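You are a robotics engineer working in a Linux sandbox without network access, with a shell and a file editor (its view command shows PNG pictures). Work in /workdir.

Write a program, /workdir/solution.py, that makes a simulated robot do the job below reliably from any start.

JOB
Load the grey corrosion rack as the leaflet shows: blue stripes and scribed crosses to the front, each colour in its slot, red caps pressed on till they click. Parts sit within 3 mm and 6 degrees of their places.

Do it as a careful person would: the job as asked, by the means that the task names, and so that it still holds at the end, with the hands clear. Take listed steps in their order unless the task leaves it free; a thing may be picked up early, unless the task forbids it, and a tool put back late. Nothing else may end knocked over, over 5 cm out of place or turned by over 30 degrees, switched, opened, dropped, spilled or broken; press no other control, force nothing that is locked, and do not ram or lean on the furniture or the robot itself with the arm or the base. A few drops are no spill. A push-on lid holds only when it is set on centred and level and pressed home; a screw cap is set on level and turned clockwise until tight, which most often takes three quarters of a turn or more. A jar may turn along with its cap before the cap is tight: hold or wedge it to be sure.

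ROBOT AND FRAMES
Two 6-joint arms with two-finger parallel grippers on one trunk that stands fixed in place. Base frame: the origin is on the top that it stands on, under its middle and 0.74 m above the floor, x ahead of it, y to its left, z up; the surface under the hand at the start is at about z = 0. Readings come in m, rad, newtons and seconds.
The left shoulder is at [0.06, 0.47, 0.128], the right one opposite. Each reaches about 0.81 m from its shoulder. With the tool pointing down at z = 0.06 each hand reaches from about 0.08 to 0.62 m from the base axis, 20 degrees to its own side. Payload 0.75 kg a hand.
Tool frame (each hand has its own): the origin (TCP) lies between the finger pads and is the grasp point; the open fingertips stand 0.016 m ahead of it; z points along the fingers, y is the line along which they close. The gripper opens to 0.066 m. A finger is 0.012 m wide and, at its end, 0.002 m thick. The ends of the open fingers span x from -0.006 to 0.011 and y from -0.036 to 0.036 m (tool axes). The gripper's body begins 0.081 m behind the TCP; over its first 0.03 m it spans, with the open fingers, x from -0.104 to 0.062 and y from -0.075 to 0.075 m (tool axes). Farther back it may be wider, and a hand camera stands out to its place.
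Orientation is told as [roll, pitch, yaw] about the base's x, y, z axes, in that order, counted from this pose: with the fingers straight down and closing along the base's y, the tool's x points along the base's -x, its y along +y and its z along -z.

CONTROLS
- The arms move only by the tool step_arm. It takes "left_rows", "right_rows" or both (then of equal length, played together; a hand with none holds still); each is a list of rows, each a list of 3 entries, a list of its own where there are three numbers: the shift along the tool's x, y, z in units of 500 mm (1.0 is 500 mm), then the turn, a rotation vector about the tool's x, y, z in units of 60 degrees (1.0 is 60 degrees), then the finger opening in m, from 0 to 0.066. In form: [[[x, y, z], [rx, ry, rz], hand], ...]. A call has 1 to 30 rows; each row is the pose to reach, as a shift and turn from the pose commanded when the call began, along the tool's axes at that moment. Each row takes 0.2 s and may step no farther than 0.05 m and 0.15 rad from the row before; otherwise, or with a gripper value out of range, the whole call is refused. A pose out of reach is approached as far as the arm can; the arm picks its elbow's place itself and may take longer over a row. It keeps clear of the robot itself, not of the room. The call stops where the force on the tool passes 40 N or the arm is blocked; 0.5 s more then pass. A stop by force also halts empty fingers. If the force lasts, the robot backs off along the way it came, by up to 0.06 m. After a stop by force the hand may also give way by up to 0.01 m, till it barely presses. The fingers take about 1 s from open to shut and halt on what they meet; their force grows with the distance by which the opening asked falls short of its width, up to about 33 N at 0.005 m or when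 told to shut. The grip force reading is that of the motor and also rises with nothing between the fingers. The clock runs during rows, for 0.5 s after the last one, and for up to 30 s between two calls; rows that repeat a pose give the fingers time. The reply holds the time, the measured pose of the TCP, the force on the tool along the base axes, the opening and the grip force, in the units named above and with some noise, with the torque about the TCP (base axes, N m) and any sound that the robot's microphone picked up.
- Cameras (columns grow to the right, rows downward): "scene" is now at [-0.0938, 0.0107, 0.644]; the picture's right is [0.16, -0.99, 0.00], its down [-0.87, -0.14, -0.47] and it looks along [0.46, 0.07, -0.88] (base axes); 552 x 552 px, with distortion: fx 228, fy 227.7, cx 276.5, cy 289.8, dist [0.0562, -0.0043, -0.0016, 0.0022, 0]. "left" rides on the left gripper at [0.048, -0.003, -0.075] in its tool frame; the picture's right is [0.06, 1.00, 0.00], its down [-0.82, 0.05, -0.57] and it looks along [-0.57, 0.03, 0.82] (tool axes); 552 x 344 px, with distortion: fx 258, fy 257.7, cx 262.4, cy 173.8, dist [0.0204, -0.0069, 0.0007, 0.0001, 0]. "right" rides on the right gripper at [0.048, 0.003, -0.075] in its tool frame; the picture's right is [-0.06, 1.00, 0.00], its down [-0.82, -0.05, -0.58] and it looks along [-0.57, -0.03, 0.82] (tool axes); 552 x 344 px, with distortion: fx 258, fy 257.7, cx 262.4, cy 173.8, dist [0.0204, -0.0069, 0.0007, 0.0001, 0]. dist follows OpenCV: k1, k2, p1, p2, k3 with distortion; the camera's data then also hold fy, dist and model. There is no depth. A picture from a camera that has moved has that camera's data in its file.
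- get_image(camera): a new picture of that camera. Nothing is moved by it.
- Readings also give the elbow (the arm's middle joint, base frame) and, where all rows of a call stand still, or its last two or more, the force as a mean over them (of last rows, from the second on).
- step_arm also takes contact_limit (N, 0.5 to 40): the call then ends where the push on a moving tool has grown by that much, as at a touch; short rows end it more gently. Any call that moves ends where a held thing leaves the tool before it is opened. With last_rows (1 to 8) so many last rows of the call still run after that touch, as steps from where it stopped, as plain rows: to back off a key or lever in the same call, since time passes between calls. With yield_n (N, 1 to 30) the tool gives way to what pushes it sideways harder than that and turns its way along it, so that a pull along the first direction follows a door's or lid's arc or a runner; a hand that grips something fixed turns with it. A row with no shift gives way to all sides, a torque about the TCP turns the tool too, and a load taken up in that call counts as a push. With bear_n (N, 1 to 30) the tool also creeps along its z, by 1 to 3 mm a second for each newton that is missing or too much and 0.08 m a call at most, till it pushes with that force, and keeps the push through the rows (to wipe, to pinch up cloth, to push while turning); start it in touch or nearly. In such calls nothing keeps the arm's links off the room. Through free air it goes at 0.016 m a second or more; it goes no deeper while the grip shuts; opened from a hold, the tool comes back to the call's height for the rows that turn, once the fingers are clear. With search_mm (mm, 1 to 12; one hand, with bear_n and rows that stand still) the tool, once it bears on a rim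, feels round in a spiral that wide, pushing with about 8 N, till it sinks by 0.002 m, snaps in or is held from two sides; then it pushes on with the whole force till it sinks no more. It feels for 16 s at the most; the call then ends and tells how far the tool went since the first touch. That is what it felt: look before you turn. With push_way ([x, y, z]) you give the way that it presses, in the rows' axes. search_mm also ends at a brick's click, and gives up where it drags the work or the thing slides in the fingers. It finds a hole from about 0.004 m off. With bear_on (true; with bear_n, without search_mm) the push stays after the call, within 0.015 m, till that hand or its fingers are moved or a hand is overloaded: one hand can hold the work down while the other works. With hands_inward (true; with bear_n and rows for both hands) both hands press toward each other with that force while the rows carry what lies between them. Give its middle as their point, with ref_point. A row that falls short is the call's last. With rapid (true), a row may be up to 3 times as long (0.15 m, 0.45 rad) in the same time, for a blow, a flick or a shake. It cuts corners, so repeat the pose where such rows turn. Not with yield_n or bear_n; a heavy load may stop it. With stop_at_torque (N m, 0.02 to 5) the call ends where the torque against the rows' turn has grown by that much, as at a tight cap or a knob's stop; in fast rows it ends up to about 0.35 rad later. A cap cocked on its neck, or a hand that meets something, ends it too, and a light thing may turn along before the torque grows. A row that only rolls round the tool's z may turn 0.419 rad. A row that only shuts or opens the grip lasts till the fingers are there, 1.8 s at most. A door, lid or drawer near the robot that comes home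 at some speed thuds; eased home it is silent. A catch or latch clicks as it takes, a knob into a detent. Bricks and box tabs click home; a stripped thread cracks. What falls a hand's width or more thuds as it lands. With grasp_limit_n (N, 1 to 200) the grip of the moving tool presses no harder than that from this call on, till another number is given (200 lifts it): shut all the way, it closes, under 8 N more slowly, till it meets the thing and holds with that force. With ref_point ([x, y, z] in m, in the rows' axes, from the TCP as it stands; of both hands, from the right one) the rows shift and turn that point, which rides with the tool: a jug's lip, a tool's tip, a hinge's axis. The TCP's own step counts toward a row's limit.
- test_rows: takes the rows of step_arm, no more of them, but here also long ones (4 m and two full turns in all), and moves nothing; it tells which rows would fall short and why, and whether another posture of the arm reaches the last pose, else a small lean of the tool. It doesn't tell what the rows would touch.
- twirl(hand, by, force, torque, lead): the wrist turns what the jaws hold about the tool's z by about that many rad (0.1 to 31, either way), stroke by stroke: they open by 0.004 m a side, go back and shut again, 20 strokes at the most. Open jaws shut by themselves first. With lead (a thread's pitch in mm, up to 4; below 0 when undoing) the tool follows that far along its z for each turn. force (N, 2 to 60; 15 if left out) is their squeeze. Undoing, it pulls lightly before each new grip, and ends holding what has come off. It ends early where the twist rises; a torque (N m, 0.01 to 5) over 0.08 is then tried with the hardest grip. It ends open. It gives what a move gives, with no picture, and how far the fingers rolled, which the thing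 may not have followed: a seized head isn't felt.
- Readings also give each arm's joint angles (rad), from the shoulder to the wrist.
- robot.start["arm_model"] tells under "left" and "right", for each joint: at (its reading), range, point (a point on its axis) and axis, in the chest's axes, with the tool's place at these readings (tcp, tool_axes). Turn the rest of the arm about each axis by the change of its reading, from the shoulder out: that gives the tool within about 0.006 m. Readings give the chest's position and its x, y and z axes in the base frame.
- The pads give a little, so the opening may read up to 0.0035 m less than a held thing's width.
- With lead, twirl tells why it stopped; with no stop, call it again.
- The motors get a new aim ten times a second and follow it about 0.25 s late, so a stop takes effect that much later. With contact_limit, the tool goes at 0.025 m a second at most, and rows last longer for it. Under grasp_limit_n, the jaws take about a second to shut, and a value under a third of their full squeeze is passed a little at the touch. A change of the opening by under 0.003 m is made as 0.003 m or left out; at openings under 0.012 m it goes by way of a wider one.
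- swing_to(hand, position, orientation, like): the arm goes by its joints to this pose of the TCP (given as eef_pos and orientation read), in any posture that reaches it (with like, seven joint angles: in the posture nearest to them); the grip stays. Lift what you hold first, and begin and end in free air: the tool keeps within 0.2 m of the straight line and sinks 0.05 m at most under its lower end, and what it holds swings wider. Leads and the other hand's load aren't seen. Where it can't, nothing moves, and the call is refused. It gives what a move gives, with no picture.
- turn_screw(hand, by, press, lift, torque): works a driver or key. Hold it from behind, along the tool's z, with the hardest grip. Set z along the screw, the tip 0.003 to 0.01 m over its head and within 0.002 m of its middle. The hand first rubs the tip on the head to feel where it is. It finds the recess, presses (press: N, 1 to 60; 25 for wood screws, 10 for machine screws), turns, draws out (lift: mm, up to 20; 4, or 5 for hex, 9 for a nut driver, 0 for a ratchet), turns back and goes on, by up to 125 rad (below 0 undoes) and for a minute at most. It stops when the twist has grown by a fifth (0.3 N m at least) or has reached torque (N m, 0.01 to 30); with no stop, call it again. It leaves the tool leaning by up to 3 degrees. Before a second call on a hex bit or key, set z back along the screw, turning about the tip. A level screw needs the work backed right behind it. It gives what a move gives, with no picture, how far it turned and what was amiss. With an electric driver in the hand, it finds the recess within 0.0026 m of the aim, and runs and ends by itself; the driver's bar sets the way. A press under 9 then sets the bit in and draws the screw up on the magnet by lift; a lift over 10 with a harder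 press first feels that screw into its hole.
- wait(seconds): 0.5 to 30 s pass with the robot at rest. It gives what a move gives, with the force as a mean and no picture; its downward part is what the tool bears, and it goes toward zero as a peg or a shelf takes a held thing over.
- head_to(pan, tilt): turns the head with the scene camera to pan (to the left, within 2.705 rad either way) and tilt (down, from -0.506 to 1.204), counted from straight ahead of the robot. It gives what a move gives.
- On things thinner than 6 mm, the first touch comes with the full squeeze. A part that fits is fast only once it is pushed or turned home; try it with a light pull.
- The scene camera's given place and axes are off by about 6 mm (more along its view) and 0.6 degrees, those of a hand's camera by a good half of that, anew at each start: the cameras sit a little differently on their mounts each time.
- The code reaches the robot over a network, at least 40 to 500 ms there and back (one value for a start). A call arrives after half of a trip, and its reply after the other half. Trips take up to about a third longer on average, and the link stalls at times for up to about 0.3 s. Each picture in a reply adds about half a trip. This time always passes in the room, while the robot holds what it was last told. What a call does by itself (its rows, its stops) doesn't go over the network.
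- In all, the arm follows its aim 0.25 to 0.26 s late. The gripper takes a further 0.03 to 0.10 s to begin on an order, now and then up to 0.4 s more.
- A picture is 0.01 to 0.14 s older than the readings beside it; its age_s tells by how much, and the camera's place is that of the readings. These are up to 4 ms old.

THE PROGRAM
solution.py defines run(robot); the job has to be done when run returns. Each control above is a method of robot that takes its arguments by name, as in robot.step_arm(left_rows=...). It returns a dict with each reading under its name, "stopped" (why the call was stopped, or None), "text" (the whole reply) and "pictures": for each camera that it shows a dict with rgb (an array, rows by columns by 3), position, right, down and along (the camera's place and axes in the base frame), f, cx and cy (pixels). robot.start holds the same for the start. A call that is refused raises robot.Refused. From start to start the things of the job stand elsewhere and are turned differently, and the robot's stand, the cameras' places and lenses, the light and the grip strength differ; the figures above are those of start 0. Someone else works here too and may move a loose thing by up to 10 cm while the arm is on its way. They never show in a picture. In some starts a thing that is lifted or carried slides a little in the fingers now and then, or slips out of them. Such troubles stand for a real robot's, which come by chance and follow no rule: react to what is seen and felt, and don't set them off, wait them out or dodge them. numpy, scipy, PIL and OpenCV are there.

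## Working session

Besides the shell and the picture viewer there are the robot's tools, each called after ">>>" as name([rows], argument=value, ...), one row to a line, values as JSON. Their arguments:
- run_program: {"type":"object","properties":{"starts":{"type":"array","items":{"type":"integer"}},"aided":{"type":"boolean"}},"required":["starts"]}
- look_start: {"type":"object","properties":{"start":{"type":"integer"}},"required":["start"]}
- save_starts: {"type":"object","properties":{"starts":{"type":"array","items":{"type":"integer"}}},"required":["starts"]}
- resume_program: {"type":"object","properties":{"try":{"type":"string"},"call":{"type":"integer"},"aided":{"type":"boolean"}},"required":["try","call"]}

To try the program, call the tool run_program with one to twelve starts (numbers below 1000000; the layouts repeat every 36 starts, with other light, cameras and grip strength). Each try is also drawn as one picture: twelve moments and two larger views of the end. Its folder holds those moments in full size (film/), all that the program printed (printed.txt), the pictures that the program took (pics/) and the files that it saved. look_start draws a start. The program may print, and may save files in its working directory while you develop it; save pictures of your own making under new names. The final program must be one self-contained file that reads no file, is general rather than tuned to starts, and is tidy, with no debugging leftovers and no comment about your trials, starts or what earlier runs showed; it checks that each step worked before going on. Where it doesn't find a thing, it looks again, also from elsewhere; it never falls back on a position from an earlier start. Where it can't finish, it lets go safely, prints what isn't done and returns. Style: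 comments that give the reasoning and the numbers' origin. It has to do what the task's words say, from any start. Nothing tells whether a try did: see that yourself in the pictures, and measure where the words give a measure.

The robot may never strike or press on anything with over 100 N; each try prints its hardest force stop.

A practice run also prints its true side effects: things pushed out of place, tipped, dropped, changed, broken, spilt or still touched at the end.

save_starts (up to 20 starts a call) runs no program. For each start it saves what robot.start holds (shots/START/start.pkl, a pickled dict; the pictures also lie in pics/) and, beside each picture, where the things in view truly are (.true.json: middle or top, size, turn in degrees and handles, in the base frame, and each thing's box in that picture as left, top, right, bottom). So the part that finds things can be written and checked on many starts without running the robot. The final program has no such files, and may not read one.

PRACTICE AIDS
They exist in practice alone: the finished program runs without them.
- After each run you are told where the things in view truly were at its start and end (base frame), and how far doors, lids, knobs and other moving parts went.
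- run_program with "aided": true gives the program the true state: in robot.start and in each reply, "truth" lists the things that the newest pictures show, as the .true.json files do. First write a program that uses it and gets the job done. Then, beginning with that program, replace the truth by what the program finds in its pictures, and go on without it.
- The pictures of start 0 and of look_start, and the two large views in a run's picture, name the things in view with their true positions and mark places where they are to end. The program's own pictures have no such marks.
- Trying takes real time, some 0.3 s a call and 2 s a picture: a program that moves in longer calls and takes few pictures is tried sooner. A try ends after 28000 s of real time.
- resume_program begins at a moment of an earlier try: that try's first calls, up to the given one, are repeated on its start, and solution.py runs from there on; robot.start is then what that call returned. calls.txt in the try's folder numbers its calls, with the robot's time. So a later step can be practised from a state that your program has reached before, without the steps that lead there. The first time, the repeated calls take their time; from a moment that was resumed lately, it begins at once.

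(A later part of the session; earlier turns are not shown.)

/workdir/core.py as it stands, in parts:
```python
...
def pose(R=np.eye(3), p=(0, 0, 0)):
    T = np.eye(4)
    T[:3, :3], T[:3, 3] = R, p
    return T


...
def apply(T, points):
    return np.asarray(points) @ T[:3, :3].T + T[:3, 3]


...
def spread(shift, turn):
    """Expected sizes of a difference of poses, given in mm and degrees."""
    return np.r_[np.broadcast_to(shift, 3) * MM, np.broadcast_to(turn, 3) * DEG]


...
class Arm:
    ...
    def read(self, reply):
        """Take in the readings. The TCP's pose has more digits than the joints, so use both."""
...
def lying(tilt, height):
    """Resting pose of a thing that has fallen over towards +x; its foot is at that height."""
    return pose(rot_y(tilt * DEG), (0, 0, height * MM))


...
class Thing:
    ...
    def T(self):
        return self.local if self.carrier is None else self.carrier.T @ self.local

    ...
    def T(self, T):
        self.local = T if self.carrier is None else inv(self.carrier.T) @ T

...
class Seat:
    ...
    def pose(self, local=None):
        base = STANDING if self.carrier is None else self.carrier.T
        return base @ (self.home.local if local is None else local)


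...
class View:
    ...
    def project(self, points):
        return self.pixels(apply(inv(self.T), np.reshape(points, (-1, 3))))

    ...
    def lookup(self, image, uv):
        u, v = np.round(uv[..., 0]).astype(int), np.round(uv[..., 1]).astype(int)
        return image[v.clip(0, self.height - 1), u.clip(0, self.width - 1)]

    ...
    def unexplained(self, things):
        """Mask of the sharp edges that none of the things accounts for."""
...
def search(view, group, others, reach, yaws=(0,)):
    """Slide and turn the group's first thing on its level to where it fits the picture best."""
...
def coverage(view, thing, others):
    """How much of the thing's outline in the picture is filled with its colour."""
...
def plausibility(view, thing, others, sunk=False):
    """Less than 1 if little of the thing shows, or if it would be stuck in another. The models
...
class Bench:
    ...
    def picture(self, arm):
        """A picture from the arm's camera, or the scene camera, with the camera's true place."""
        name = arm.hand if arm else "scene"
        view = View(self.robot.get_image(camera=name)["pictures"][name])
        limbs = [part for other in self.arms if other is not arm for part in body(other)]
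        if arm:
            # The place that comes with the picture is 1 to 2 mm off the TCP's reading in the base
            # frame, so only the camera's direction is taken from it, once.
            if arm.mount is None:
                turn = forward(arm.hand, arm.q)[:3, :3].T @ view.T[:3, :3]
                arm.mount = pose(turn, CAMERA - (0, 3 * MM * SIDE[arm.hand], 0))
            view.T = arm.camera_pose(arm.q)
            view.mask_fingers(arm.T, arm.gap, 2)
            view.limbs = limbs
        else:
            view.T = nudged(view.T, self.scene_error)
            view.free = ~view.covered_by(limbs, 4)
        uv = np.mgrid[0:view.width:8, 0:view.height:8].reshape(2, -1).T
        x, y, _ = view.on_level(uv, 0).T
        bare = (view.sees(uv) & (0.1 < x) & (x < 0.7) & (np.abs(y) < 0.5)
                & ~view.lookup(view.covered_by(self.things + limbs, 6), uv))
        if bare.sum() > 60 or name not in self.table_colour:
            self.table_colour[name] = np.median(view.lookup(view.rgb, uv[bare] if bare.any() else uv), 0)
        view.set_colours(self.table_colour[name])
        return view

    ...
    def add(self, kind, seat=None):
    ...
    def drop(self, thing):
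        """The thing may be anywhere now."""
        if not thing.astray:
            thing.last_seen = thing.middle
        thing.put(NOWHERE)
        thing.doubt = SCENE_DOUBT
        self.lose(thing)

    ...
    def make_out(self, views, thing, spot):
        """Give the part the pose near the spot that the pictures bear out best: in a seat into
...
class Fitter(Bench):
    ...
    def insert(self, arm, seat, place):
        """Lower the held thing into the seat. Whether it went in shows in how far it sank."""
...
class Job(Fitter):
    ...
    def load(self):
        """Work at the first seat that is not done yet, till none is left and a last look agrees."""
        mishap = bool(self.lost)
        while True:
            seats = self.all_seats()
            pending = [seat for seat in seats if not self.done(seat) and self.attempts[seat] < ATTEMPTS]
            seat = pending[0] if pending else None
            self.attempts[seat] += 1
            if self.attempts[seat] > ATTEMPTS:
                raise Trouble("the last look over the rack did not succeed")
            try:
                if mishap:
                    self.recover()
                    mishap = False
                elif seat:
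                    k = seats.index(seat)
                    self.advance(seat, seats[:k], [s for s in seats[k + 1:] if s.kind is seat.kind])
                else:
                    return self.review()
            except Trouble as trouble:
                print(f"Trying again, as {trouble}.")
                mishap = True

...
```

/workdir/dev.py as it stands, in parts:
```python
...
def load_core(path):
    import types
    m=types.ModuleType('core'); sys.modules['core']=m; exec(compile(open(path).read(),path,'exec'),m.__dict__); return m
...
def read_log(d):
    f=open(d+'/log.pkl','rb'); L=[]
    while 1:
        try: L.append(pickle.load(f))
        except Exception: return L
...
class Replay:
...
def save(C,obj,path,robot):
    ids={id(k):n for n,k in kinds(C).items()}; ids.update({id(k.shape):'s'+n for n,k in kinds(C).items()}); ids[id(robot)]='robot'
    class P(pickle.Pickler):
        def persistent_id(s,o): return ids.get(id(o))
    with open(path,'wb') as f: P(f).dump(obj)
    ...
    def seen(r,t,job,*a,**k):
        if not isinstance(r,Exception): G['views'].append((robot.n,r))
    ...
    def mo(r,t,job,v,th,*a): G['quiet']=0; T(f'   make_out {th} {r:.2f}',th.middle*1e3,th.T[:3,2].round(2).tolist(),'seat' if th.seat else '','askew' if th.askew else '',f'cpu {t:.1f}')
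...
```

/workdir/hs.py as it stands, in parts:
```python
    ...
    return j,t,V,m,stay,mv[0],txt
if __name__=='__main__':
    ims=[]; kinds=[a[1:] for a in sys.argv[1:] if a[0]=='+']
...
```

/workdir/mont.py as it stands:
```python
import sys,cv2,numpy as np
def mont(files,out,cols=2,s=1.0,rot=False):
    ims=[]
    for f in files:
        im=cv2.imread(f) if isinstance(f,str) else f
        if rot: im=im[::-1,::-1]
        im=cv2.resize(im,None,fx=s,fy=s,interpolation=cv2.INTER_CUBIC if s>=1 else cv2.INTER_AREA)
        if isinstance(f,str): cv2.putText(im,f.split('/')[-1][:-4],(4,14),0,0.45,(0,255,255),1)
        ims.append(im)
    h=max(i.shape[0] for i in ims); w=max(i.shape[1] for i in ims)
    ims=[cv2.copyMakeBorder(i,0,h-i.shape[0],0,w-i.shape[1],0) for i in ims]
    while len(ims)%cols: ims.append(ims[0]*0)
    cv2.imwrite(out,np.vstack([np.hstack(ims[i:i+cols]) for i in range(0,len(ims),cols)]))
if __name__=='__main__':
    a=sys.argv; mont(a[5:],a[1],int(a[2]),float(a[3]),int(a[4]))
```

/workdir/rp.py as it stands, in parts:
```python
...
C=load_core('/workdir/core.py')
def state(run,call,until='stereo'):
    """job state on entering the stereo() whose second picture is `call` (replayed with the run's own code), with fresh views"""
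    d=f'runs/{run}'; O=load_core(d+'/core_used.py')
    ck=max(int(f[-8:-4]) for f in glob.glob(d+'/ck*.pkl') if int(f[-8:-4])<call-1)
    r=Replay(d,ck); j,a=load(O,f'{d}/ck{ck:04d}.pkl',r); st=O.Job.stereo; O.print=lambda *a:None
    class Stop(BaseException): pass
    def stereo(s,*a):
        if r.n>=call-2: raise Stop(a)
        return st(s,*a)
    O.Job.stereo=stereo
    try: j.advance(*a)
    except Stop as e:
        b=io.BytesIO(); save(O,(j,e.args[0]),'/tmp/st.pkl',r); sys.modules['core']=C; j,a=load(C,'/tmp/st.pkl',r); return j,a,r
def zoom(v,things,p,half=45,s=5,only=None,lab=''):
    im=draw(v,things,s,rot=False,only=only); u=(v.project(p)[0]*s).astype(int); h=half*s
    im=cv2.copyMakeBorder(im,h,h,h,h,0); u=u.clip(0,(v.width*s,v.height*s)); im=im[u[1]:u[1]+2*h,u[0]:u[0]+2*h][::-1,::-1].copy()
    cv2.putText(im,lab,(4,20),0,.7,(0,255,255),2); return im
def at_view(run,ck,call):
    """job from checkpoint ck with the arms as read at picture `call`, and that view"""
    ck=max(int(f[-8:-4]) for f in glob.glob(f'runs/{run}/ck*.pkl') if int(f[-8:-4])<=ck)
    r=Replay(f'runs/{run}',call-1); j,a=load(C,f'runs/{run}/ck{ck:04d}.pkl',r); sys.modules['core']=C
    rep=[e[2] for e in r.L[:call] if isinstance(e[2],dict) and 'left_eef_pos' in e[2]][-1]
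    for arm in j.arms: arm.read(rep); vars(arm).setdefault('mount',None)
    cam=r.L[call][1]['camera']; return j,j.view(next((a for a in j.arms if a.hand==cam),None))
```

```bash
cd /workdir && for s in 20 21; do echo == $s; grep "INJECT\|MOVE\|PRINT\|!!\|make_out" runs/025_start$s/trace.txt | sed -E 's/ +/ /g; s/ q [\[0].*//; s/ cost .* slant/ sl/; s/ cam .*//; s/ cpu.*//; s/Trying again, as//; s/; the commanded.*//' | grep -v "TEST drop" | cut -c1-120 | uniq -f2 | head -75; done
```

```text
== 20
 77 144 MOVE right rod [ 307. -431. 10.] -> [427. -72. 23.] sl 15
 104 187 MOVE right rod [ 315. -481. 10.] -> [ 428. -142. 23.] sl 0
 114 205 INJECT rod [ 312. -483. 123.] [-1. -2. 6.]
 131 232 make_out rod 0.82 [ 404.2 -486. 6.9] [0.99, 0.15, 0.0]
 131 232 PRINT  no hand can bring a rod to its seat.
 131 232 MOVE right cap [ 301. -380. 10.] -> [427. -72. 104.] sl 15
 141 264 INJECT cap [ 305. -369. 74.] [ 5. 13. 35.]
 158 294 make_out cap 0.81 [ 303.6 -368.3 21.8] [0.0, -0.01, 1.0]
 158 294 MOVE right cap [ 304. -368. 12.] -> [427. -72. 104.] sl 0
 179 337 PRINT  the right arm cannot reach that far.
 190 353 !! step_arm None snap
 192 356 MOVE right tube [ 468. -427. 10.] -> [427. 5. 23.] sl 30
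 202 373 INJECT tube [ 468. -430. 111.] [1. 0. 4.]
 219 404 make_out tube 0.92 [ 469.8 -428.7 60.3] [-0.0, 0.0, 1.0] seat
 219 404 MOVE right tube [ 456. -334. 10.] -> [427. 5. 23.] sl 30
 254 462 MOVE right tube [ 470. -429. 10.] -> [ 428. -219. 24.] sl 0
 284 514 MOVE right funnel [ 364. -549. 0.] -> [427. 5. 85.] sl 30
 295 532 INJECT funnel [ 365. -551. 61.] [ 2. -2. 4.]
 312 564 make_out funnel 0.70 [ 364.6 -551. 37.5] [0.01, -0.0, 1.0]
 312 564 MOVE right funnel [ 161. -318. 0.] -> [427. 5. 85.] sl 30
 339 614 MOVE right funnel [ 364. -551. 1.] -> [ 427. -220. 86.] sl 0
 376 678 MOVE left bar [389. 215. 0.] -> [ 285. -106. 23.] sl 20
 412 738 MOVE right bar [ 285. -106. 23.] -> [ 351. -106. 23.] sl 10
 427 770 INJECT bar [ 285. -113. 113.] [ 0. -3. 31.]
 444 807 make_out bar 0.46 [ 285.5 -105.3 37.6] [-0.03, 0.0, 1.0] seat askew
 456 834 make_out bar 0.50 [ 289.3 -106.3 36. ] [-0.31, 0.01, 0.95] seat askew
 498 913 make_out bar 0.46 [ 282.6 -107.6 36. ] [0.13, 0.0, 0.99] seat askew
 507 932 make_out bar 0.00 [785.9 65.5 8.5] [0.02, 0.01, 1.0]
 543 988 make_out bar 0.00 [9000.4 0. 11. ] [0.0, 0.0, 1.0]
 552 1001 MOVE left bar [538. 253. 0.] -> [ 285. -106. 23.] sl 20
 587 1054 PRINT  the bar has slid in the fingers.
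 588 1057 MOVE left bar [ 284. -111. 82.] -> [ 285. -107. 23.] sl 28
 617 1090 PRINT  the bar has slid in the fingers.
 618 1093 MOVE left bar [ 283. -111. 77.] -> [ 285. -107. 23.] sl 36
 647 1127 PRINT  the bar has slid in the fingers.
 648 1130 MOVE left bar [ 286. -111. 78.] -> [ 285. -107. 23.] sl 44
 683 1176 !! step_arm stopped in row 7 (left hand): the force on the tool passed its limit at 48 N (the readings are fro
 683 1176 PRINT  the left arm was stopped: stopped in row 7 (left hand): the force on the tool passed its limit at 48 N 
 685 1178 MOVE left bar [ 284. -106. 50.] -> [ 285. -107. 23.] sl 50
 713 1217 MOVE right green panel [227. 99. 14.] -> [ 281. -197. 30.] sl 20
 743 1271 MOVE right yellow panel [290. 106. 14.] -> [ 281. -136. 30.] sl 20
 757 1298 INJECT yellow panel [292. 106. 103.] [ 1. 3. 13.]
 772 1328 make_out yellow panel 0.80 [289.7 106.1 51.8] [-0.0, 0.0, 1.0] seat
 772 1328 MOVE right yellow panel [290. 106. 14.] -> [ 281. -136. 30.] sl 30
 801 1383 MOVE left red panel [211. 213. 14.] -> [280. -77. 29.] sl 20
 807 1394 PRINT  the red panel lies otherwise than it seemed.
 807 1394 MOVE left red panel [202. 278. 15.] -> [280. -77. 29.] sl 20
 819 1412 INJECT red panel [202. 282. 105.] [1. 3. 9.]
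 836 1441 make_out red panel 0.66 [202.8 270.4 61.7] [0.06, -0.31, 0.95] seat askew
 836 1441 MOVE left red panel [200. 282. 26.] -> [280. -77. 29.] sl 30
 864 1487 MOVE left black panel [273. 228. 15.] -> [281. -17. 30.] sl 10
 875 1506 INJECT black panel [277. 217. 100.] [ 0. -14. 5.]
 892 1539 make_out black panel 0.26 [273.1 229.3 52.8] [-0.0, -0.0, 1.0] seat
 901 1562 make_out black panel 0.23 [308. -24.1 22.2] [0.07, 1.0, -0.0]
 910 1586 make_out black panel 0.00 [325.1 20.5 37.9] [-0.07, 0.02, 1.0]
 919 1605 make_out black panel 0.06 [425.2 20.8 21.1] [-1.0, -0.03, 0.05]
 931 1636 make_out black panel 0.46 [303.9 -51.1 25.6] [-0.07, -1.0, 0.0]
 940 1666 make_out black panel 0.43 [ 294.6 -145.5 24.6] [-0.07, -1.0, 0.04]
 949 1685 make_out black panel 0.03 [412. -27. 23.1] [0.16, 0.99, 0.02]
 962 1715 make_out black panel 0.41 [306.7 -31. 24.2] [0.07, 1.0, 0.01]
 974 1744 make_out black panel 0.22 [326.2 -20.9 24.7] [-0.0, 1.0, 0.0]
 983 1774 make_out black panel 0.09 [410.7 -52.7 46. ] [0.24, 0.69, 0.68]
1004 1816 make_out black panel 0.00 [ 428.4 -197.8 24.5] [-0.3, 0.96, -0.0]
1013 1834 make_out black panel 0.48 [770.7 231.1 27.4] [-0.0, 1.0, 0.0]
1025 1858 make_out black panel 0.09 [698.6 601.2 6.3] [-1.0, -0.05, 0.08]
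1034 1878 make_out black panel 0.55 [771.7 315.1 25.1] [-0.04, -1.0, 0.04]
1034 1878 MOVE left black panel [265. 289. 15.] -> [281. -17. 30.] sl 10
1072 1961 PRINT Not done: rods, caps, bars, panels of the rear row.
== 21
 77 154 MOVE right rod [ 338. -560. 10.] -> [426. -71. 23.] sl 0
 87 174 INJECT rod [ 339. -562. 147.] [-0. -2. 30.]
 104 202 make_out rod 0.62 [ 434.5 -551.5 6.9] [-0.93, -0.37, -0.0]
 104 202 MOVE right rod [ 323. -513. 10.] -> [426. -71. 23.] sl 0
 130 250 PRINT  no hand can bring a rod to its seat.
 130 250 MOVE right cap [ 305. -465. 10.] -> [427. -71. 104.] sl 15
 140 277 INJECT cap [ 314. -438. 46.] [10. 29. 6.]
 157 306 make_out cap 0.86 [ 313. -438. 21.] [-0.02, -0.01, 1.0]
 157 306 MOVE right cap [ 313. -438. 11.] -> [427. -71. 104.] sl 0
 196 373 !! step_arm None snap
 198 376 MOVE right tube [ 444. -391. 10.] -> [426. 6. 23.] sl 15
 208 395 INJECT tube [ 447. -361. 160.] [ 0. 30. 50.]
 225 426 make_out tube 0.71 [ 441.1 -296.7 20.4] [-0.06, 1.0, 0.02]
 225 426 MOVE right tube [ 480. -479. 10.] -> [426. 6. 23.] sl 15
 253 477 MOVE right tube [ 444. -347. 20.] -> [ 428. -217. 24.] sl 60
 258 491 PRINT  the tube is not where it was.
 271 515 make_out tube 0.37 [ 443.7 -295.7 14.3] [0.05, -1.0, -0.05]
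 280 533 make_out tube 0.50 [ 451.4 -324.8 13.1] [-0.03, 1.0, 0.09]
 280 533 MOVE right tube [ 453. -375. 8.] -> [ 428. -217. 24.] sl 60
 284 546 PRINT  the tube lies otherwise than it seemed.
 284 546 MOVE right tube [ 446. -372. 8.] -> [ 428. -217. 24.] sl 75
 293 563 PRINT  the fingers closed to 19 mm on the tube.
 306 586 make_out tube 0.84 [ 441.3 -295.7 29.6] [-0.08, 0.99, 0.15]
 306 586 MOVE right tube [ 445. -345. 22.] -> [ 428. -217. 24.] sl 45
 333 640 MOVE right funnel [ 184. -197. 0.] -> [425. 6. 85.] sl 30
 362 692 MOVE right funnel [ 142. -334. 0.] -> [ 428. -218. 85.] sl 0
 373 711 INJECT funnel [ 144. -337. 76.] [ 0. -2. 17.]
 390 744 make_out funnel 0.74 [ 147.6 -336.9 37.3] [0.0, -0.01, 1.0]
 390 744 MOVE right funnel [ 148. -336. 1.] -> [ 428. -218. 85.] sl 0
 425 811 MOVE left bar [633. 265. 0.] -> [ 285. -107. 23.] sl 20
 459 873 MOVE right bar [ 285. -107. 23.] -> [ 351. -106. 23.] sl 10
 487 920 MOVE left bar [417. 258. 0.] -> [ 285. -106. 23.] sl 20
 499 944 INJECT bar [412. 247. 69.] [ -3. -11. 38.]
 516 976 make_out bar 0.43 [452.9 247.4 11.8] [0.03, -0.0, 1.0]
 525 994 make_out bar 0.47 [439.7 231.1 20.1] [0.03, -0.04, 1.0]
 543 1027 make_out bar 0.27 [770.4 137.2 11.7] [0.05, 0.01, 1.0]
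 552 1044 make_out bar 0.24 [773.3 141. 10.5] [-0.02, 0.01, 1.0]
 601 1133 make_out bar 0.18 [ 763.9 -372.9 11.9] [0.03, 0.02, 1.0]
 611 1149 make_out bar 0.27 [ 772.6 -314.1 9.5] [0.1, 0.01, 1.0]
 623 1172 PRINT  the bar is not where it was.
 636 1192 make_out bar 0.38 [445.7 226.2 12.5] [0.0, -0.0, 1.0]
 645 1209 make_out bar 0.47 [438.4 221.5 16.6] [0.07, -0.01, 1.0]
 660 1236 make_out bar 0.25 [748. 95.4 10. ] [0.04, 0.01, 1.0]
 675 1262 make_out bar 0.00 [435.9 208.1 10.1] [0.05, -0.07, 1.0]
 684 1280 make_out bar 0.00 [785.6 99.3 12. ] [-0.05, 0.06, 1.0]
 701 1312 make_out bar 0.30 [769.6 140. 10.2] [-0.02, 0.02, 1.0]
 713 1336 make_out bar 0.37 [398.7 64.9 10.9] [0.01, -0.08, 1.0]
 728 1360 make_out bar 0.29 [772.6 159.9 10.5] [0.03, -0.01, 1.0]
 746 1400 make_out bar 0.39 [436.9 208.4 15. ] [0.15, -0.06, 0.99]
 764 1430 make_out bar 0.21 [ 773.3 -372.8 11.7] [-0.02, -0.02, 1.0]
 785 1463 make_out bar 0.27 [ 782.8 -331.1 10.3] [-0.04, -0.0, 1.0]
 788 1472 PRINT  the bar is not where it was.
 801 1492 make_out bar 0.45 [429.8 206.6 22.7] [0.07, -0.03, 1.0]
 810 1508 make_out bar 0.48 [441.2 227.9 16.8] [0.01, -0.05, 1.0]
 825 1533 make_out bar 0.26 [750.7 136.3 11. ] [0.01, 0.02, 1.0]
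 840 1561 make_out bar 0.40 [461.2 231.8 16.8] [-0.23, 0.12, 0.97]
 849 1581 make_out bar 0.46 [777.8 102.5 13. ] [0.14, -0.0, 0.99]
 867 1613 make_out bar 0.60 [440.4 220.2 14.5] [-0.23, 0.09, 0.97]
 888 1654 make_out bar 0.36 [431. 178.2 10.4] [-0.0, -0.0, 1.0]
 903 1678 make_out bar 0.39 [774.4 140.7 11.8] [0.19, -0.01, 0.98]
 921 1716 make_out bar 0.43 [443. 226.9 14.4] [0.09, -0.03, 1.0]
 939 1746 make_out bar 0.55 [ 770. -329.1 16. ] [-0.08, -0.0, 1.0]
 942 1752 PRINT  no hand can bring a bar to its seat.
 942 1752 MOVE left red panel [215. 254. 13.] -> [ 348. -196. 29.] sl 50
 970 1806 MOVE left black panel [274. 275. 13.] -> [ 348. -135. 30.] sl 40
 981 1828 INJECT black panel [274. 260. 119.] [ 3. -16. 25.]
 998 1857 make_out black panel 0.49 [260.7 273.7 69.3] [-0.47, -0.04, 0.88] seat askew
1007 1879 make_out black panel 0.16 [325.6 595.4 1.2] [1.0, 0.01, 0.0]
1025 1916 make_out black panel 0.00 [407.8 -15.2 22.7] [0.04, -1.0, -0.03]
1034 1940 make_out black panel 0.12 [437.9 11.3 19. ] [-0.01, 1.0, 0.02]
1052 1976 make_out black panel 0.09 [347.5 -42.8 29.1] [-0.0, 1.0, -0.0]
1064 2003 make_out black panel 0.16 [390.8 -5.2 24.6] [0.87, 0.49, 0.03]
1073 2026 make_out black panel 0.09 [ 438.9 -145. 24.9] [-0.64, -0.77, -0.01]
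1081 2042 make_out black panel 0.55 [737.5 115.2 52.3] [-0.26, -0.93, 0.25]
1081 2042 MOVE left black panel [255. 332. 14.] -> [ 348. -135. 30.] sl 40
```

```bash
cd /workdir && cat > mo.py <<'E'
"""Benchmark of make_out on the first look after each drop. mo.py build | mo.py [filter...] [-v]"""
from rp import *
import re,multiprocessing as mp
def build(run):
    d=f'runs/{run}'; O=load_core(d+'/core_used.py'); O.print=lambda *a:None; out=[]
    tr=open(d+'/trace.txt').read().split('\n'); cks=sorted(int(f[-8:-4]) for f in glob.glob(d+'/ck*.pkl')); L=read_log(d)
    last=0; rec=None; seen=set()
    for l in tr:
        if 'RECOVER' in l: rec=int(l.split()[0]); seen=set()
        m=re.search(r'^\s*(\d+)\s+\d+\s+make_out (.*?) (\d\.\d\d) \[(.*?)\]',l)
        if m:
            n=int(m[1]); name=m[2]
            if name not in seen and rec and n-rec<30 and len(seen)==0:
                calls=[]
                for k in range(n,rec,-1):
                    if L[k][0]=='get_image':
                        if L[k][1]['camera']=='scene' or len(calls)==3: break
                        calls.insert(0,k)
                out.append((run,rec,calls,name,float(m[3]),np.array(m[4].split(),float)))
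            seen.add(name)
    return out
def case(c):
    run,rec,calls,name,s0,p0=c; d=f'runs/{run}'; r=Replay(d,0); L=r.L
    j,a=load(C,f'{d}/ck{rec:04d}.pkl',r); V=[]
    for arm in j.arms:
        if arm.held and str(arm.held)==name: j.drop(arm.held); arm.held=None
    t=next((t for t in j.lost if str(t)==name),None)
    if t is None: return None
    j.drop(t)
    for call in calls:
        r.n=call-1; rep=[e[2] for e in L[:call] if isinstance(e[2],dict) and 'left_eef_pos' in e[2]][-1]
        for arm in j.arms: arm.read(rep)
        V.append(j.picture(next(a for a in j.arms if a.hand==L[call][1]['camera'])))
    r.L=None; return j,V,t,np.r_[t.last_seen[:2],min(t.last_seen[2],.05)]
def get(i):
    f=f'/tmp/mo/{i}.pkl'; return load(C,f)
def one(i):
    c=CASES[i]
    if not os.path.exists(f'/tmp/mo/{i}.pkl'): return '',[]
    j,V,t,spot=get(i); t0=time.time(); s=j.make_out(V,t,spot); p=t.middle*1e3
    txt=f'{i:2d} {c[0][2:].replace("_start","/"):5s} {c[3]:12s} {c[4]:.2f}->{s:.2f} {str(p.round()):20s} {t.T[:3,2].round(2).tolist()} x{t.T[:3,0].round(1).tolist() if t.kind is C.PANEL else ""} {"seat" if t.seat else ""} {"askew" if t.askew else ""} moved {np.linalg.norm(p-c[5]):.0f} {time.time()-t0:.0f}s'
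    h=70 if t.kind is not C.BAR else 140
    return txt,[cv2.resize(zoom(v,j.things,t.middle if s else spot,h,3 if h<100 else 2,only=[t],lab=f'{i}'),(270,270),interpolation=cv2.INTER_AREA) for v in V]+[np.zeros((270,270,3),np.uint8)]*(3-len(V))
if sys.argv[1:2]==['build']:
    os.makedirs('/tmp/mo',exist_ok=True); CASES=pickle.load(open('v/mo.pkl','rb')) if os.path.exists('v/mo.pkl') else []
    new=[c for run in sys.argv[2:] for c in build(run)]; sys.modules['core']=C
    for c in new:
        x=case(c)
        if x:
            for v in x[1]: v.layers={}
            save(C,x,f'/tmp/mo/{len(CASES)}.pkl',x[0].robot); CASES.append(c)
    pickle.dump(CASES,open('v/mo.pkl','wb')); print(len(CASES))
else:
    CASES=pickle.load(open('v/mo.pkl','rb'))
    if __name__=='__main__':
        a=[x for x in sys.argv[1:] if x!='-v']; I=[i for i,c in enumerate(CASES) if str(i) in a or any(x in c[3] for x in a) or not a]
        with mp.Pool(2) as p: R=p.map(one,I,1)
        print('\n'.join(r[0] for r in R))
        if '-v' in sys.argv: mont([im for r in R for im in r[1]],'v/a.png',6,1)
E
df -h /tmp | tail -1; python mo.py build $(ls runs | grep "^02[45]") 2>&1 | tail -5; du -sh /tmp/mo
```

```text
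/dev/vda        252G  8.9G   73G  11% /
71
3.3G	/tmp/mo
```

```bash
cd /workdir && time python mo.py 2>&1 | sed -E 's/ +/ /g; s/\[ /[/; s/\. /  /g; s/ +/ /g' | cut -c1-120
```

```text
 0 4/35 yellow panel 0.81->0.81 [343 153 58.] [0.08, -0.21, 0.97] x[0.9, 0.4, 0.0] seat askew moved 0 4s
 1 4/7 red panel 0.59->0.61 [299 -76 65.] [0.37, -0.0, 0.93] x[0.9, -0.0, -0.4] seat moved 1 5s
 2 5/14 rod 0.90->0.89 [262 -426 57.] [-0.0, 0.0, 1.0] x seat moved 0 3s
 3 5/14 cap 0.00->0.00 [437 -19 112.] [0.04, 0.02, 1.0] x seat askew moved 0 1s
 4 5/14 tube 0.57->0.56 [347 -237 11.] [-1.0, -0.02, 0.02] x moved 0 4s
 5 5/14 funnel 0.88->0.88 [192 -170 16.] [-0.84, 0.42, 0.35] x moved 0 4s
 6 5/14 bar 0.57->0.57 [183 52 10.] [0.1, -0.01, 0.99] x moved 0 3s
 7 5/14 bar 0.41->0.54 [254 -121 36.] [-0.05, 0.0, 1.0] x moved 37 5s
 8 5/15 rod 0.80->0.81 [267 -335 57.] [0.0, 0.0, 1.0] x seat moved 0 3s
 9 5/15 cap 0.85->0.85 [251 -186 21.] [0.0, -0.0, 1.0] x moved 0 3s
10 5/15 tube 0.89->0.89 [413 -194 60.] [0.0, 0.0, 1.0] x seat moved 0 4s
11 5/15 funnel 0.65->0.65 [158 -245 36.] [-0.01, -0.02, 1.0] x moved 0 4s
12 5/15 bar 0.83->0.83 [374 380 12.] [-0.06, 0.01, 1.0] x moved 0 4s
13 5/15 red panel 0.91->0.71 [220 398 60.] [-0.03, 0.37, 0.93] x[1.0, 0.2, -0.1] seat askew moved 1 3s
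14 5/15 black panel 0.82->0.82 [325 417 19.] [-0.87, -0.2, 0.44] x[0.4, 0.1, 0.9] moved 0 7s
15 5/15 black panel 0.70->0.71 [276 455 51.] [0.21, -0.89, 0.41] x[1.0, 0.2, -0.1] moved 0 6s
16 5/15 red panel 0.80->0.79 [207 461 47.] [0.16, -0.93, 0.34] x[-1.0, -0.2, -0.0] moved 0 2s
17 5/16 funnel 0.00->0.00 [374 67 38.] [0.02, 0.05, 1.0] x moved 0 2s
18 5/16 rod 0.76->0.77 [370 -329 17.] [0.94, 0.35, 0.02] x moved 0 4s
19 5/16 cap 0.79->0.91 [288 -309 20.] [-0.01, 0.01, -1.0] x moved 4 2s
20 5/16 tube 0.95->0.95 [437 -303 60.] [0.0, 0.0, 1.0] x seat moved 0 3s
21 5/16 funnel 0.75->0.75 [372 -398 47.] [-0.01, -0.01, 1.0] x moved 0 3s
22 5/16 bar 0.81->0.80 [492 350 10.] [-0.09, 0.02, 1.0] x moved 0 3s
23 5/16 red panel 0.76->0.76 [236 371 51.] [0.0, -0.0, 1.0] x[1.0, -0.2, -0.0] seat moved 0 2s
24 5/16 black panel 0.38->0.38 [298 362 52.] [0.0, -0.0, 1.0] x[1.0, -0.2, -0.0] seat moved 0 7s
25 5/16 green panel 0.71->0.88 [223 239 69.] [0.0, 0.0, 1.0] x[1.0, -0.1, -0.0] seat askew moved 3 3s
26 5/16 black panel 0.70->0.69 [295 345 58.] [-0.1, -0.58, 0.8] x[1.0, -0.2, 0.0] seat askew moved 0 6s
27 5/17 rod 0.81->0.82 [276 -492 57.] [-0.0, 0.0, 1.0] x seat moved 0 4s
28 5/17 cap 0.84->0.84 [268 -374 19.] [-0.4, 0.91, 0.08] x moved 0 2s
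29 5/17 tube 0.92->0.92 [411 -393 22.] [-0.94, 0.33, -0.02] x moved 0 3s
30 5/17 bar 0.73->0.73 [491 275 11.] [-0.02, 0.0, 1.0] x moved 0 4s
31 5/17 red panel 0.67->0.67 [250 325 51.] [0.0, 0.0, 1.0] x[0.9, -0.4, 0.0] seat moved 0 3s
32 5/17 red panel 0.63->0.63 [227 268 52.] [-0.0, -0.0, 1.0] x[0.9, -0.4, 0.0] seat moved 0 3s
33 5/17 green panel 0.98->0.98 [204 134 31.] [0.93, -0.36, -0.01] x[-0.0, 0.0, -1.0] moved 0 4s
34 5/18 rod 0.58->0.62 [169 -287 9.] [-0.93, 0.37, 0.03] x moved 3 3s
35 5/18 cap 0.82->0.82 [286 -291 21.] [-0.01, -0.02, 1.0] x moved 0 2s
36 5/18 tube 0.91->0.91 [441 -235 61.] [-0.0, 0.0, 1.0] x moved 0 3s
37 5/18 funnel 0.82->0.82 [579 -446 18.] [0.86, -0.37, 0.36] x moved 0 3s
38 5/18 bar 0.91->0.91 [573 343 11.] [-0.02, -0.01, 1.0] x moved 1 3s
39 5/18 bar 0.93->0.93 [443 305 10.] [-0.06, 0.01, 1.0] x moved 1 3s
40 5/18 red panel 0.89->0.76 [306 406 49.] [0.15, 0.91, 0.38] x[1.0, -0.2, -0.0] moved 2 4s
41 5/18 black panel 0.82->0.84 [325 334 47.] [-0.93, 0.13, 0.34] x[0.3, -0.1, 0.9] moved 0 7s
42 5/18 black panel 0.37->0.36 [367 390 51.] [0.0, 0.0, 1.0] x[1.0, -0.2, -0.0] seat moved 0 6s
43 5/18 black panel 0.25->0.25 [374 341 1.] [0.26, 0.97, -0.01] x[-0.0, -0.0, -1.0] moved 0 7s
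44 5/19 rod 0.49->0.50 [308 -452 8.] [1.0, -0.09, 0.0] x moved 5 3s
45 5/19 rod 0.69->0.68 [239 -354 9.] [0.1, 0.99, -0.04] x moved 14 3s
46 5/19 tube 0.93->0.93 [426 -404 61.] [-0.0, -0.0, 1.0] x seat moved 0 3s
47 5/19 funnel 0.81->0.81 [186 -50 37.] [0.0, -0.0, 1.0] x moved 0 3s
48 5/19 bar 0.95->0.95 [549 239 14.] [-0.03, 0.01, 1.0] x moved 0 3s
49 5/19 red panel 0.87->0.87 [134 322 -1.] [0.89, 0.45, 0.01] x[-0.0, 0.0, 1.0] moved 0 4s
50 5/19 red panel 0.96->0.96 [160 269 1.] [0.9, 0.45, 0.0] x[-0.0, 0.0, 1.0] moved 0 5s
51 5/19 black panel 0.47->0.47 [263 337 50.] [-0.0, 0.0, 1.0] x[0.9, 0.4, 0.0] seat moved 0 8s
52 5/20 rod 0.82->0.82 [404 -486 7.] [0.99, 0.15, 0.0] x moved 0 4s
53 5/20 cap 0.81->0.81 [304 -368 22.] [0.0, -0.01, 1.0] x moved 0 3s
54 5/20 tube 0.92->0.92 [470 -429 60.] [-0.0, 0.0, 1.0] x seat moved 0 3s
55 5/20 funnel 0.70->0.70 [365 -551 37.] [0.01, -0.0, 1.0] x moved 0 4s
56 5/20 bar 0.46->0.47 [285 -105 38.] [-0.03, 0.0, 1.0] x seat askew moved 0 5s
57 5/20 yellow panel 0.80->0.80 [290 106 52.] [-0.0, 0.0, 1.0] x[1.0, 0.1, 0.0] seat moved 0 5s
58 5/20 red panel 0.66->0.73 [203 270 61.] [0.04, -0.33, 0.94] x[1.0, 0.1, 0.0] seat askew moved 1 4s
59 5/20 black panel 0.26->0.27 [273 229 53.] [-0.0, -0.0, 1.0] x[1.0, 0.1, 0.0] seat moved 0 7s
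60 5/21 rod 0.62->0.61 [434 -551 7.] [-0.93, -0.37, 0.0] x moved 0 4s
61 5/21 cap 0.86->0.86 [313 -438 21.] [-0.02, -0.01, 1.0] x moved 0 3s
62 5/21 tube 0.71->0.71 [441 -297 20.] [-0.06, 1.0, 0.02] x moved 0 3s
63 5/21 tube 0.37->0.37 [444 -296 14.] [0.05, -1.0, -0.05] x moved 0 4s
64 5/21 tube 0.84->0.84 [441 -296 30.] [-0.08, 0.99, 0.15] x moved 0 4s
65 5/21 funnel 0.74->0.74 [148 -337 37.] [0.0, -0.01, 1.0] x moved 0 4s
66 5/21 bar 0.43->0.30 [454 241 11.] [0.05, -0.03, 1.0] x moved 6 4s
67 5/21 bar 0.38->0.38 [446 226 12.] [0.0, -0.0, 1.0] x moved 0 4s
68 5/21 bar 0.45->0.45 [430 207 23.] [0.07, -0.03, 1.0] x moved 0 4s
69 5/21 black panel 0.49->0.37 [260 279 62.] [-0.51, 0.06, 0.86] x[0.8, 0.5, 0.4] seat askew moved 9 7s
70 5/21 yellow panel 0.93->0.94 [317 147 59.] [0.18, -0.54, 0.82] x[0.9, 0.3, 0.0] seat askew moved 0 4s
real	2m19.219s
user	4m31.555s
sys	0m2.404s
```

```bash
cd /workdir && cat > /tmp/t1.py <<'E'
import sys; sys.path.insert(0,'/workdir'); sys.argv=['x','none']
from mo import *
ims=[]
for i in (24,42,51,59,69,43,14):
    j,V,t,spot=get(i)
    if i in (43,): t.put(C.at(.337,.335,.031,-.2)@C.at(-.0375)@C.lying(90,0))
    elif i in (69,14): j.make_out(V,t,spot)
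    else: s=next(s for s in t.haunts if s in j.sources); t.put(s.pose(t.haunts[s]))
    O=[o for o in j.things if o is not t]
    sh=C.fit(V,[t],j.things,C.at(*t.middle),C.spread(4,8),(6,4,3,2,1.5,1.5))[0]
    pts=C.apply(t.T,np.array([(0,y,z) for y in(-20,0,20) for z in (45,70)])*1e-3)
    print(i,f'{sh:.2f}',[round(C.coverage(v,t,O),2) for v in V],[round(C.plausibility(v,t,O,True),2) for v in V],[np.round(np.median(np.log((v.lookup(v.rgb,v.project(pts))+4)/(j.table_colour['left']+4)),0),2).tolist() for v in V])
    ims+=[cv2.resize(zoom(v,j.things,t.middle,55,3,only=[t],lab=f'{i}'),(260,260)) for v in V]
mont(ims,'v/a.png',6,1)
E
python /tmp/t1.py
```

```text
24 0.38 [np.float64(0.66), np.float64(0.69), np.float64(0.83)] [1, 1, 1] [[-0.6200000047683716, -0.7599999904632568, -0.8299999833106995], [-0.8700000047683716, -1.0800000429153442, -1.190000057220459], [-0.9599999785423279, -1.190000057220459, -1.3799999952316284]]
42 0.36 [np.float64(0.67), np.float64(0.73), np.float64(0.75)] [1, 1, 1] [[-1.0700000524520874, -1.2699999809265137, -1.3799999952316284], [-1.0, -1.1200000047683716, -1.1399999856948853], [-1.2200000286102295, -1.340000033378601, -1.3600000143051147]]
51 0.47 [np.float64(0.79), np.float64(0.95), np.float64(0.9)] [1, 1, 1] [[-1.0499999523162842, -1.3200000524520874, -1.590000033378601], [-1.7999999523162842, -1.9900000095367432, -2.049999952316284], [-1.0399999618530273, -1.1299999952316284, -1.100000023841858]]
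59 0.27 [np.float64(0.23), np.float64(0.61), np.float64(0.92)] [1, 1, 1] [[-0.2199999988079071, -0.5, -0.7200000286102295], [-0.0, -0.11999999731779099, -0.18000000715255737], [-1.149999976158142, -1.3300000429153442, -1.409999966621399]]
69 0.36 [np.float64(0.78), np.float64(0.31), np.float64(0.87)] [1, 1, 1] [[-1.2100000381469727, -1.2699999809265137, -1.2000000476837158], [-0.5199999809265137, -0.7099999785423279, -0.800000011920929], [-1.3200000524520874, -1.2300000190734863, -1.2999999523162842]]
43 0.43 [np.float64(0.69), np.float64(0.01), np.float64(0.61)] [1, 1, 1] [[-0.6100000143051147, -0.7799999713897705, -0.8999999761581421], [-0.4099999964237213, -0.5699999928474426, -0.6700000166893005], [-0.9900000095367432, -1.0700000524520874, -1.0199999809265137]]
14 0.82 [np.float64(0.75), np.float64(0.81), np.float64(0.83)] [1, 1, 1] [[-1.149999976158142, -1.2000000476837158, -1.1299999952316284], [-1.1299999952316284, -1.190000057220459, -1.1299999952316284], [-1.149999976158142, -1.190000057220459, -1.1299999952316284]]
```

View /workdir/v/a.png

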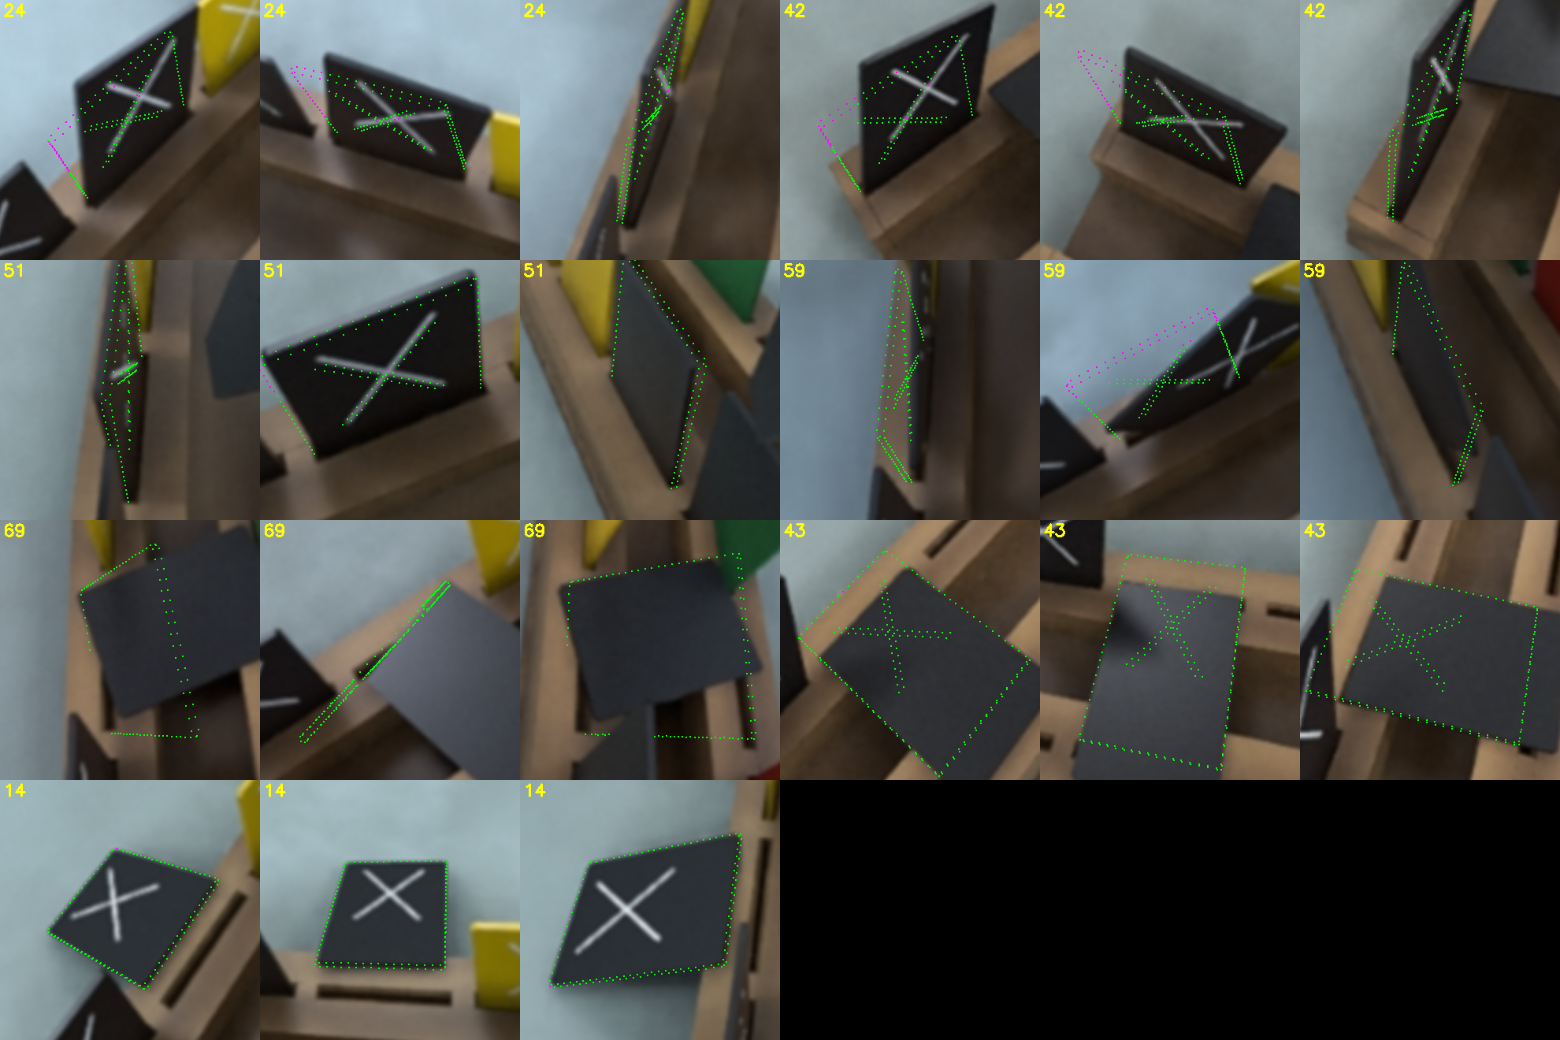

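```bash
cd /workdir && cat > /tmp/t2.py <<'E'
import sys; sys.path.insert(0,'/workdir'); sys.argv=['x','none']
from mo import *
ims=[]
def crop(v,im,p,h=70):
    u=v.project(p)[0].astype(int); im=cv2.copyMakeBorder(im,h,h,h,h,0); u=u.clip(0,(v.width,v.height)); return cv2.resize(im[u[1]:u[1]+2*h,u[0]:u[0]+2*h][::-1,::-1],(200,200))
g=lambda x:np.dstack([(x.clip(0,1)*255).astype(np.uint8)]*3)
for i,k in ((24,1),(42,1),(59,1),(69,1),(43,2),(51,1)):
    j,V,t,spot=get(i); v=V[min(k,len(V)-1)]; tc=j.table_colour['left']
    r,gg,b=np.moveaxis(np.log((v.rgb+4)/(tc+4)),-1,0); u,w=r-gg,gg-b; light=np.log((v.rgb.sum(-1)+12)/(tc.sum()+12))
    p=spot+(0,0,.01)
    ims+=[crop(v,x,p) for x in (v.rgb[...,::-1].astype(np.uint8),g(v.colours['black']),g(1-(u+w)/.7),g(-light/1.5))]
for i in (44,52,60,4):
    j,V,t,spot=get(i)
    for v in V[:2]: ims+=[crop(v,x,spot,110) for x in (v.rgb[...,::-1].astype(np.uint8),g(v.unexplained([o for o in j.things if o is not t])*1.))]
mont(ims,'v/a.png',8,1)
E
python /tmp/t2.py
```

```text
(no output)
```

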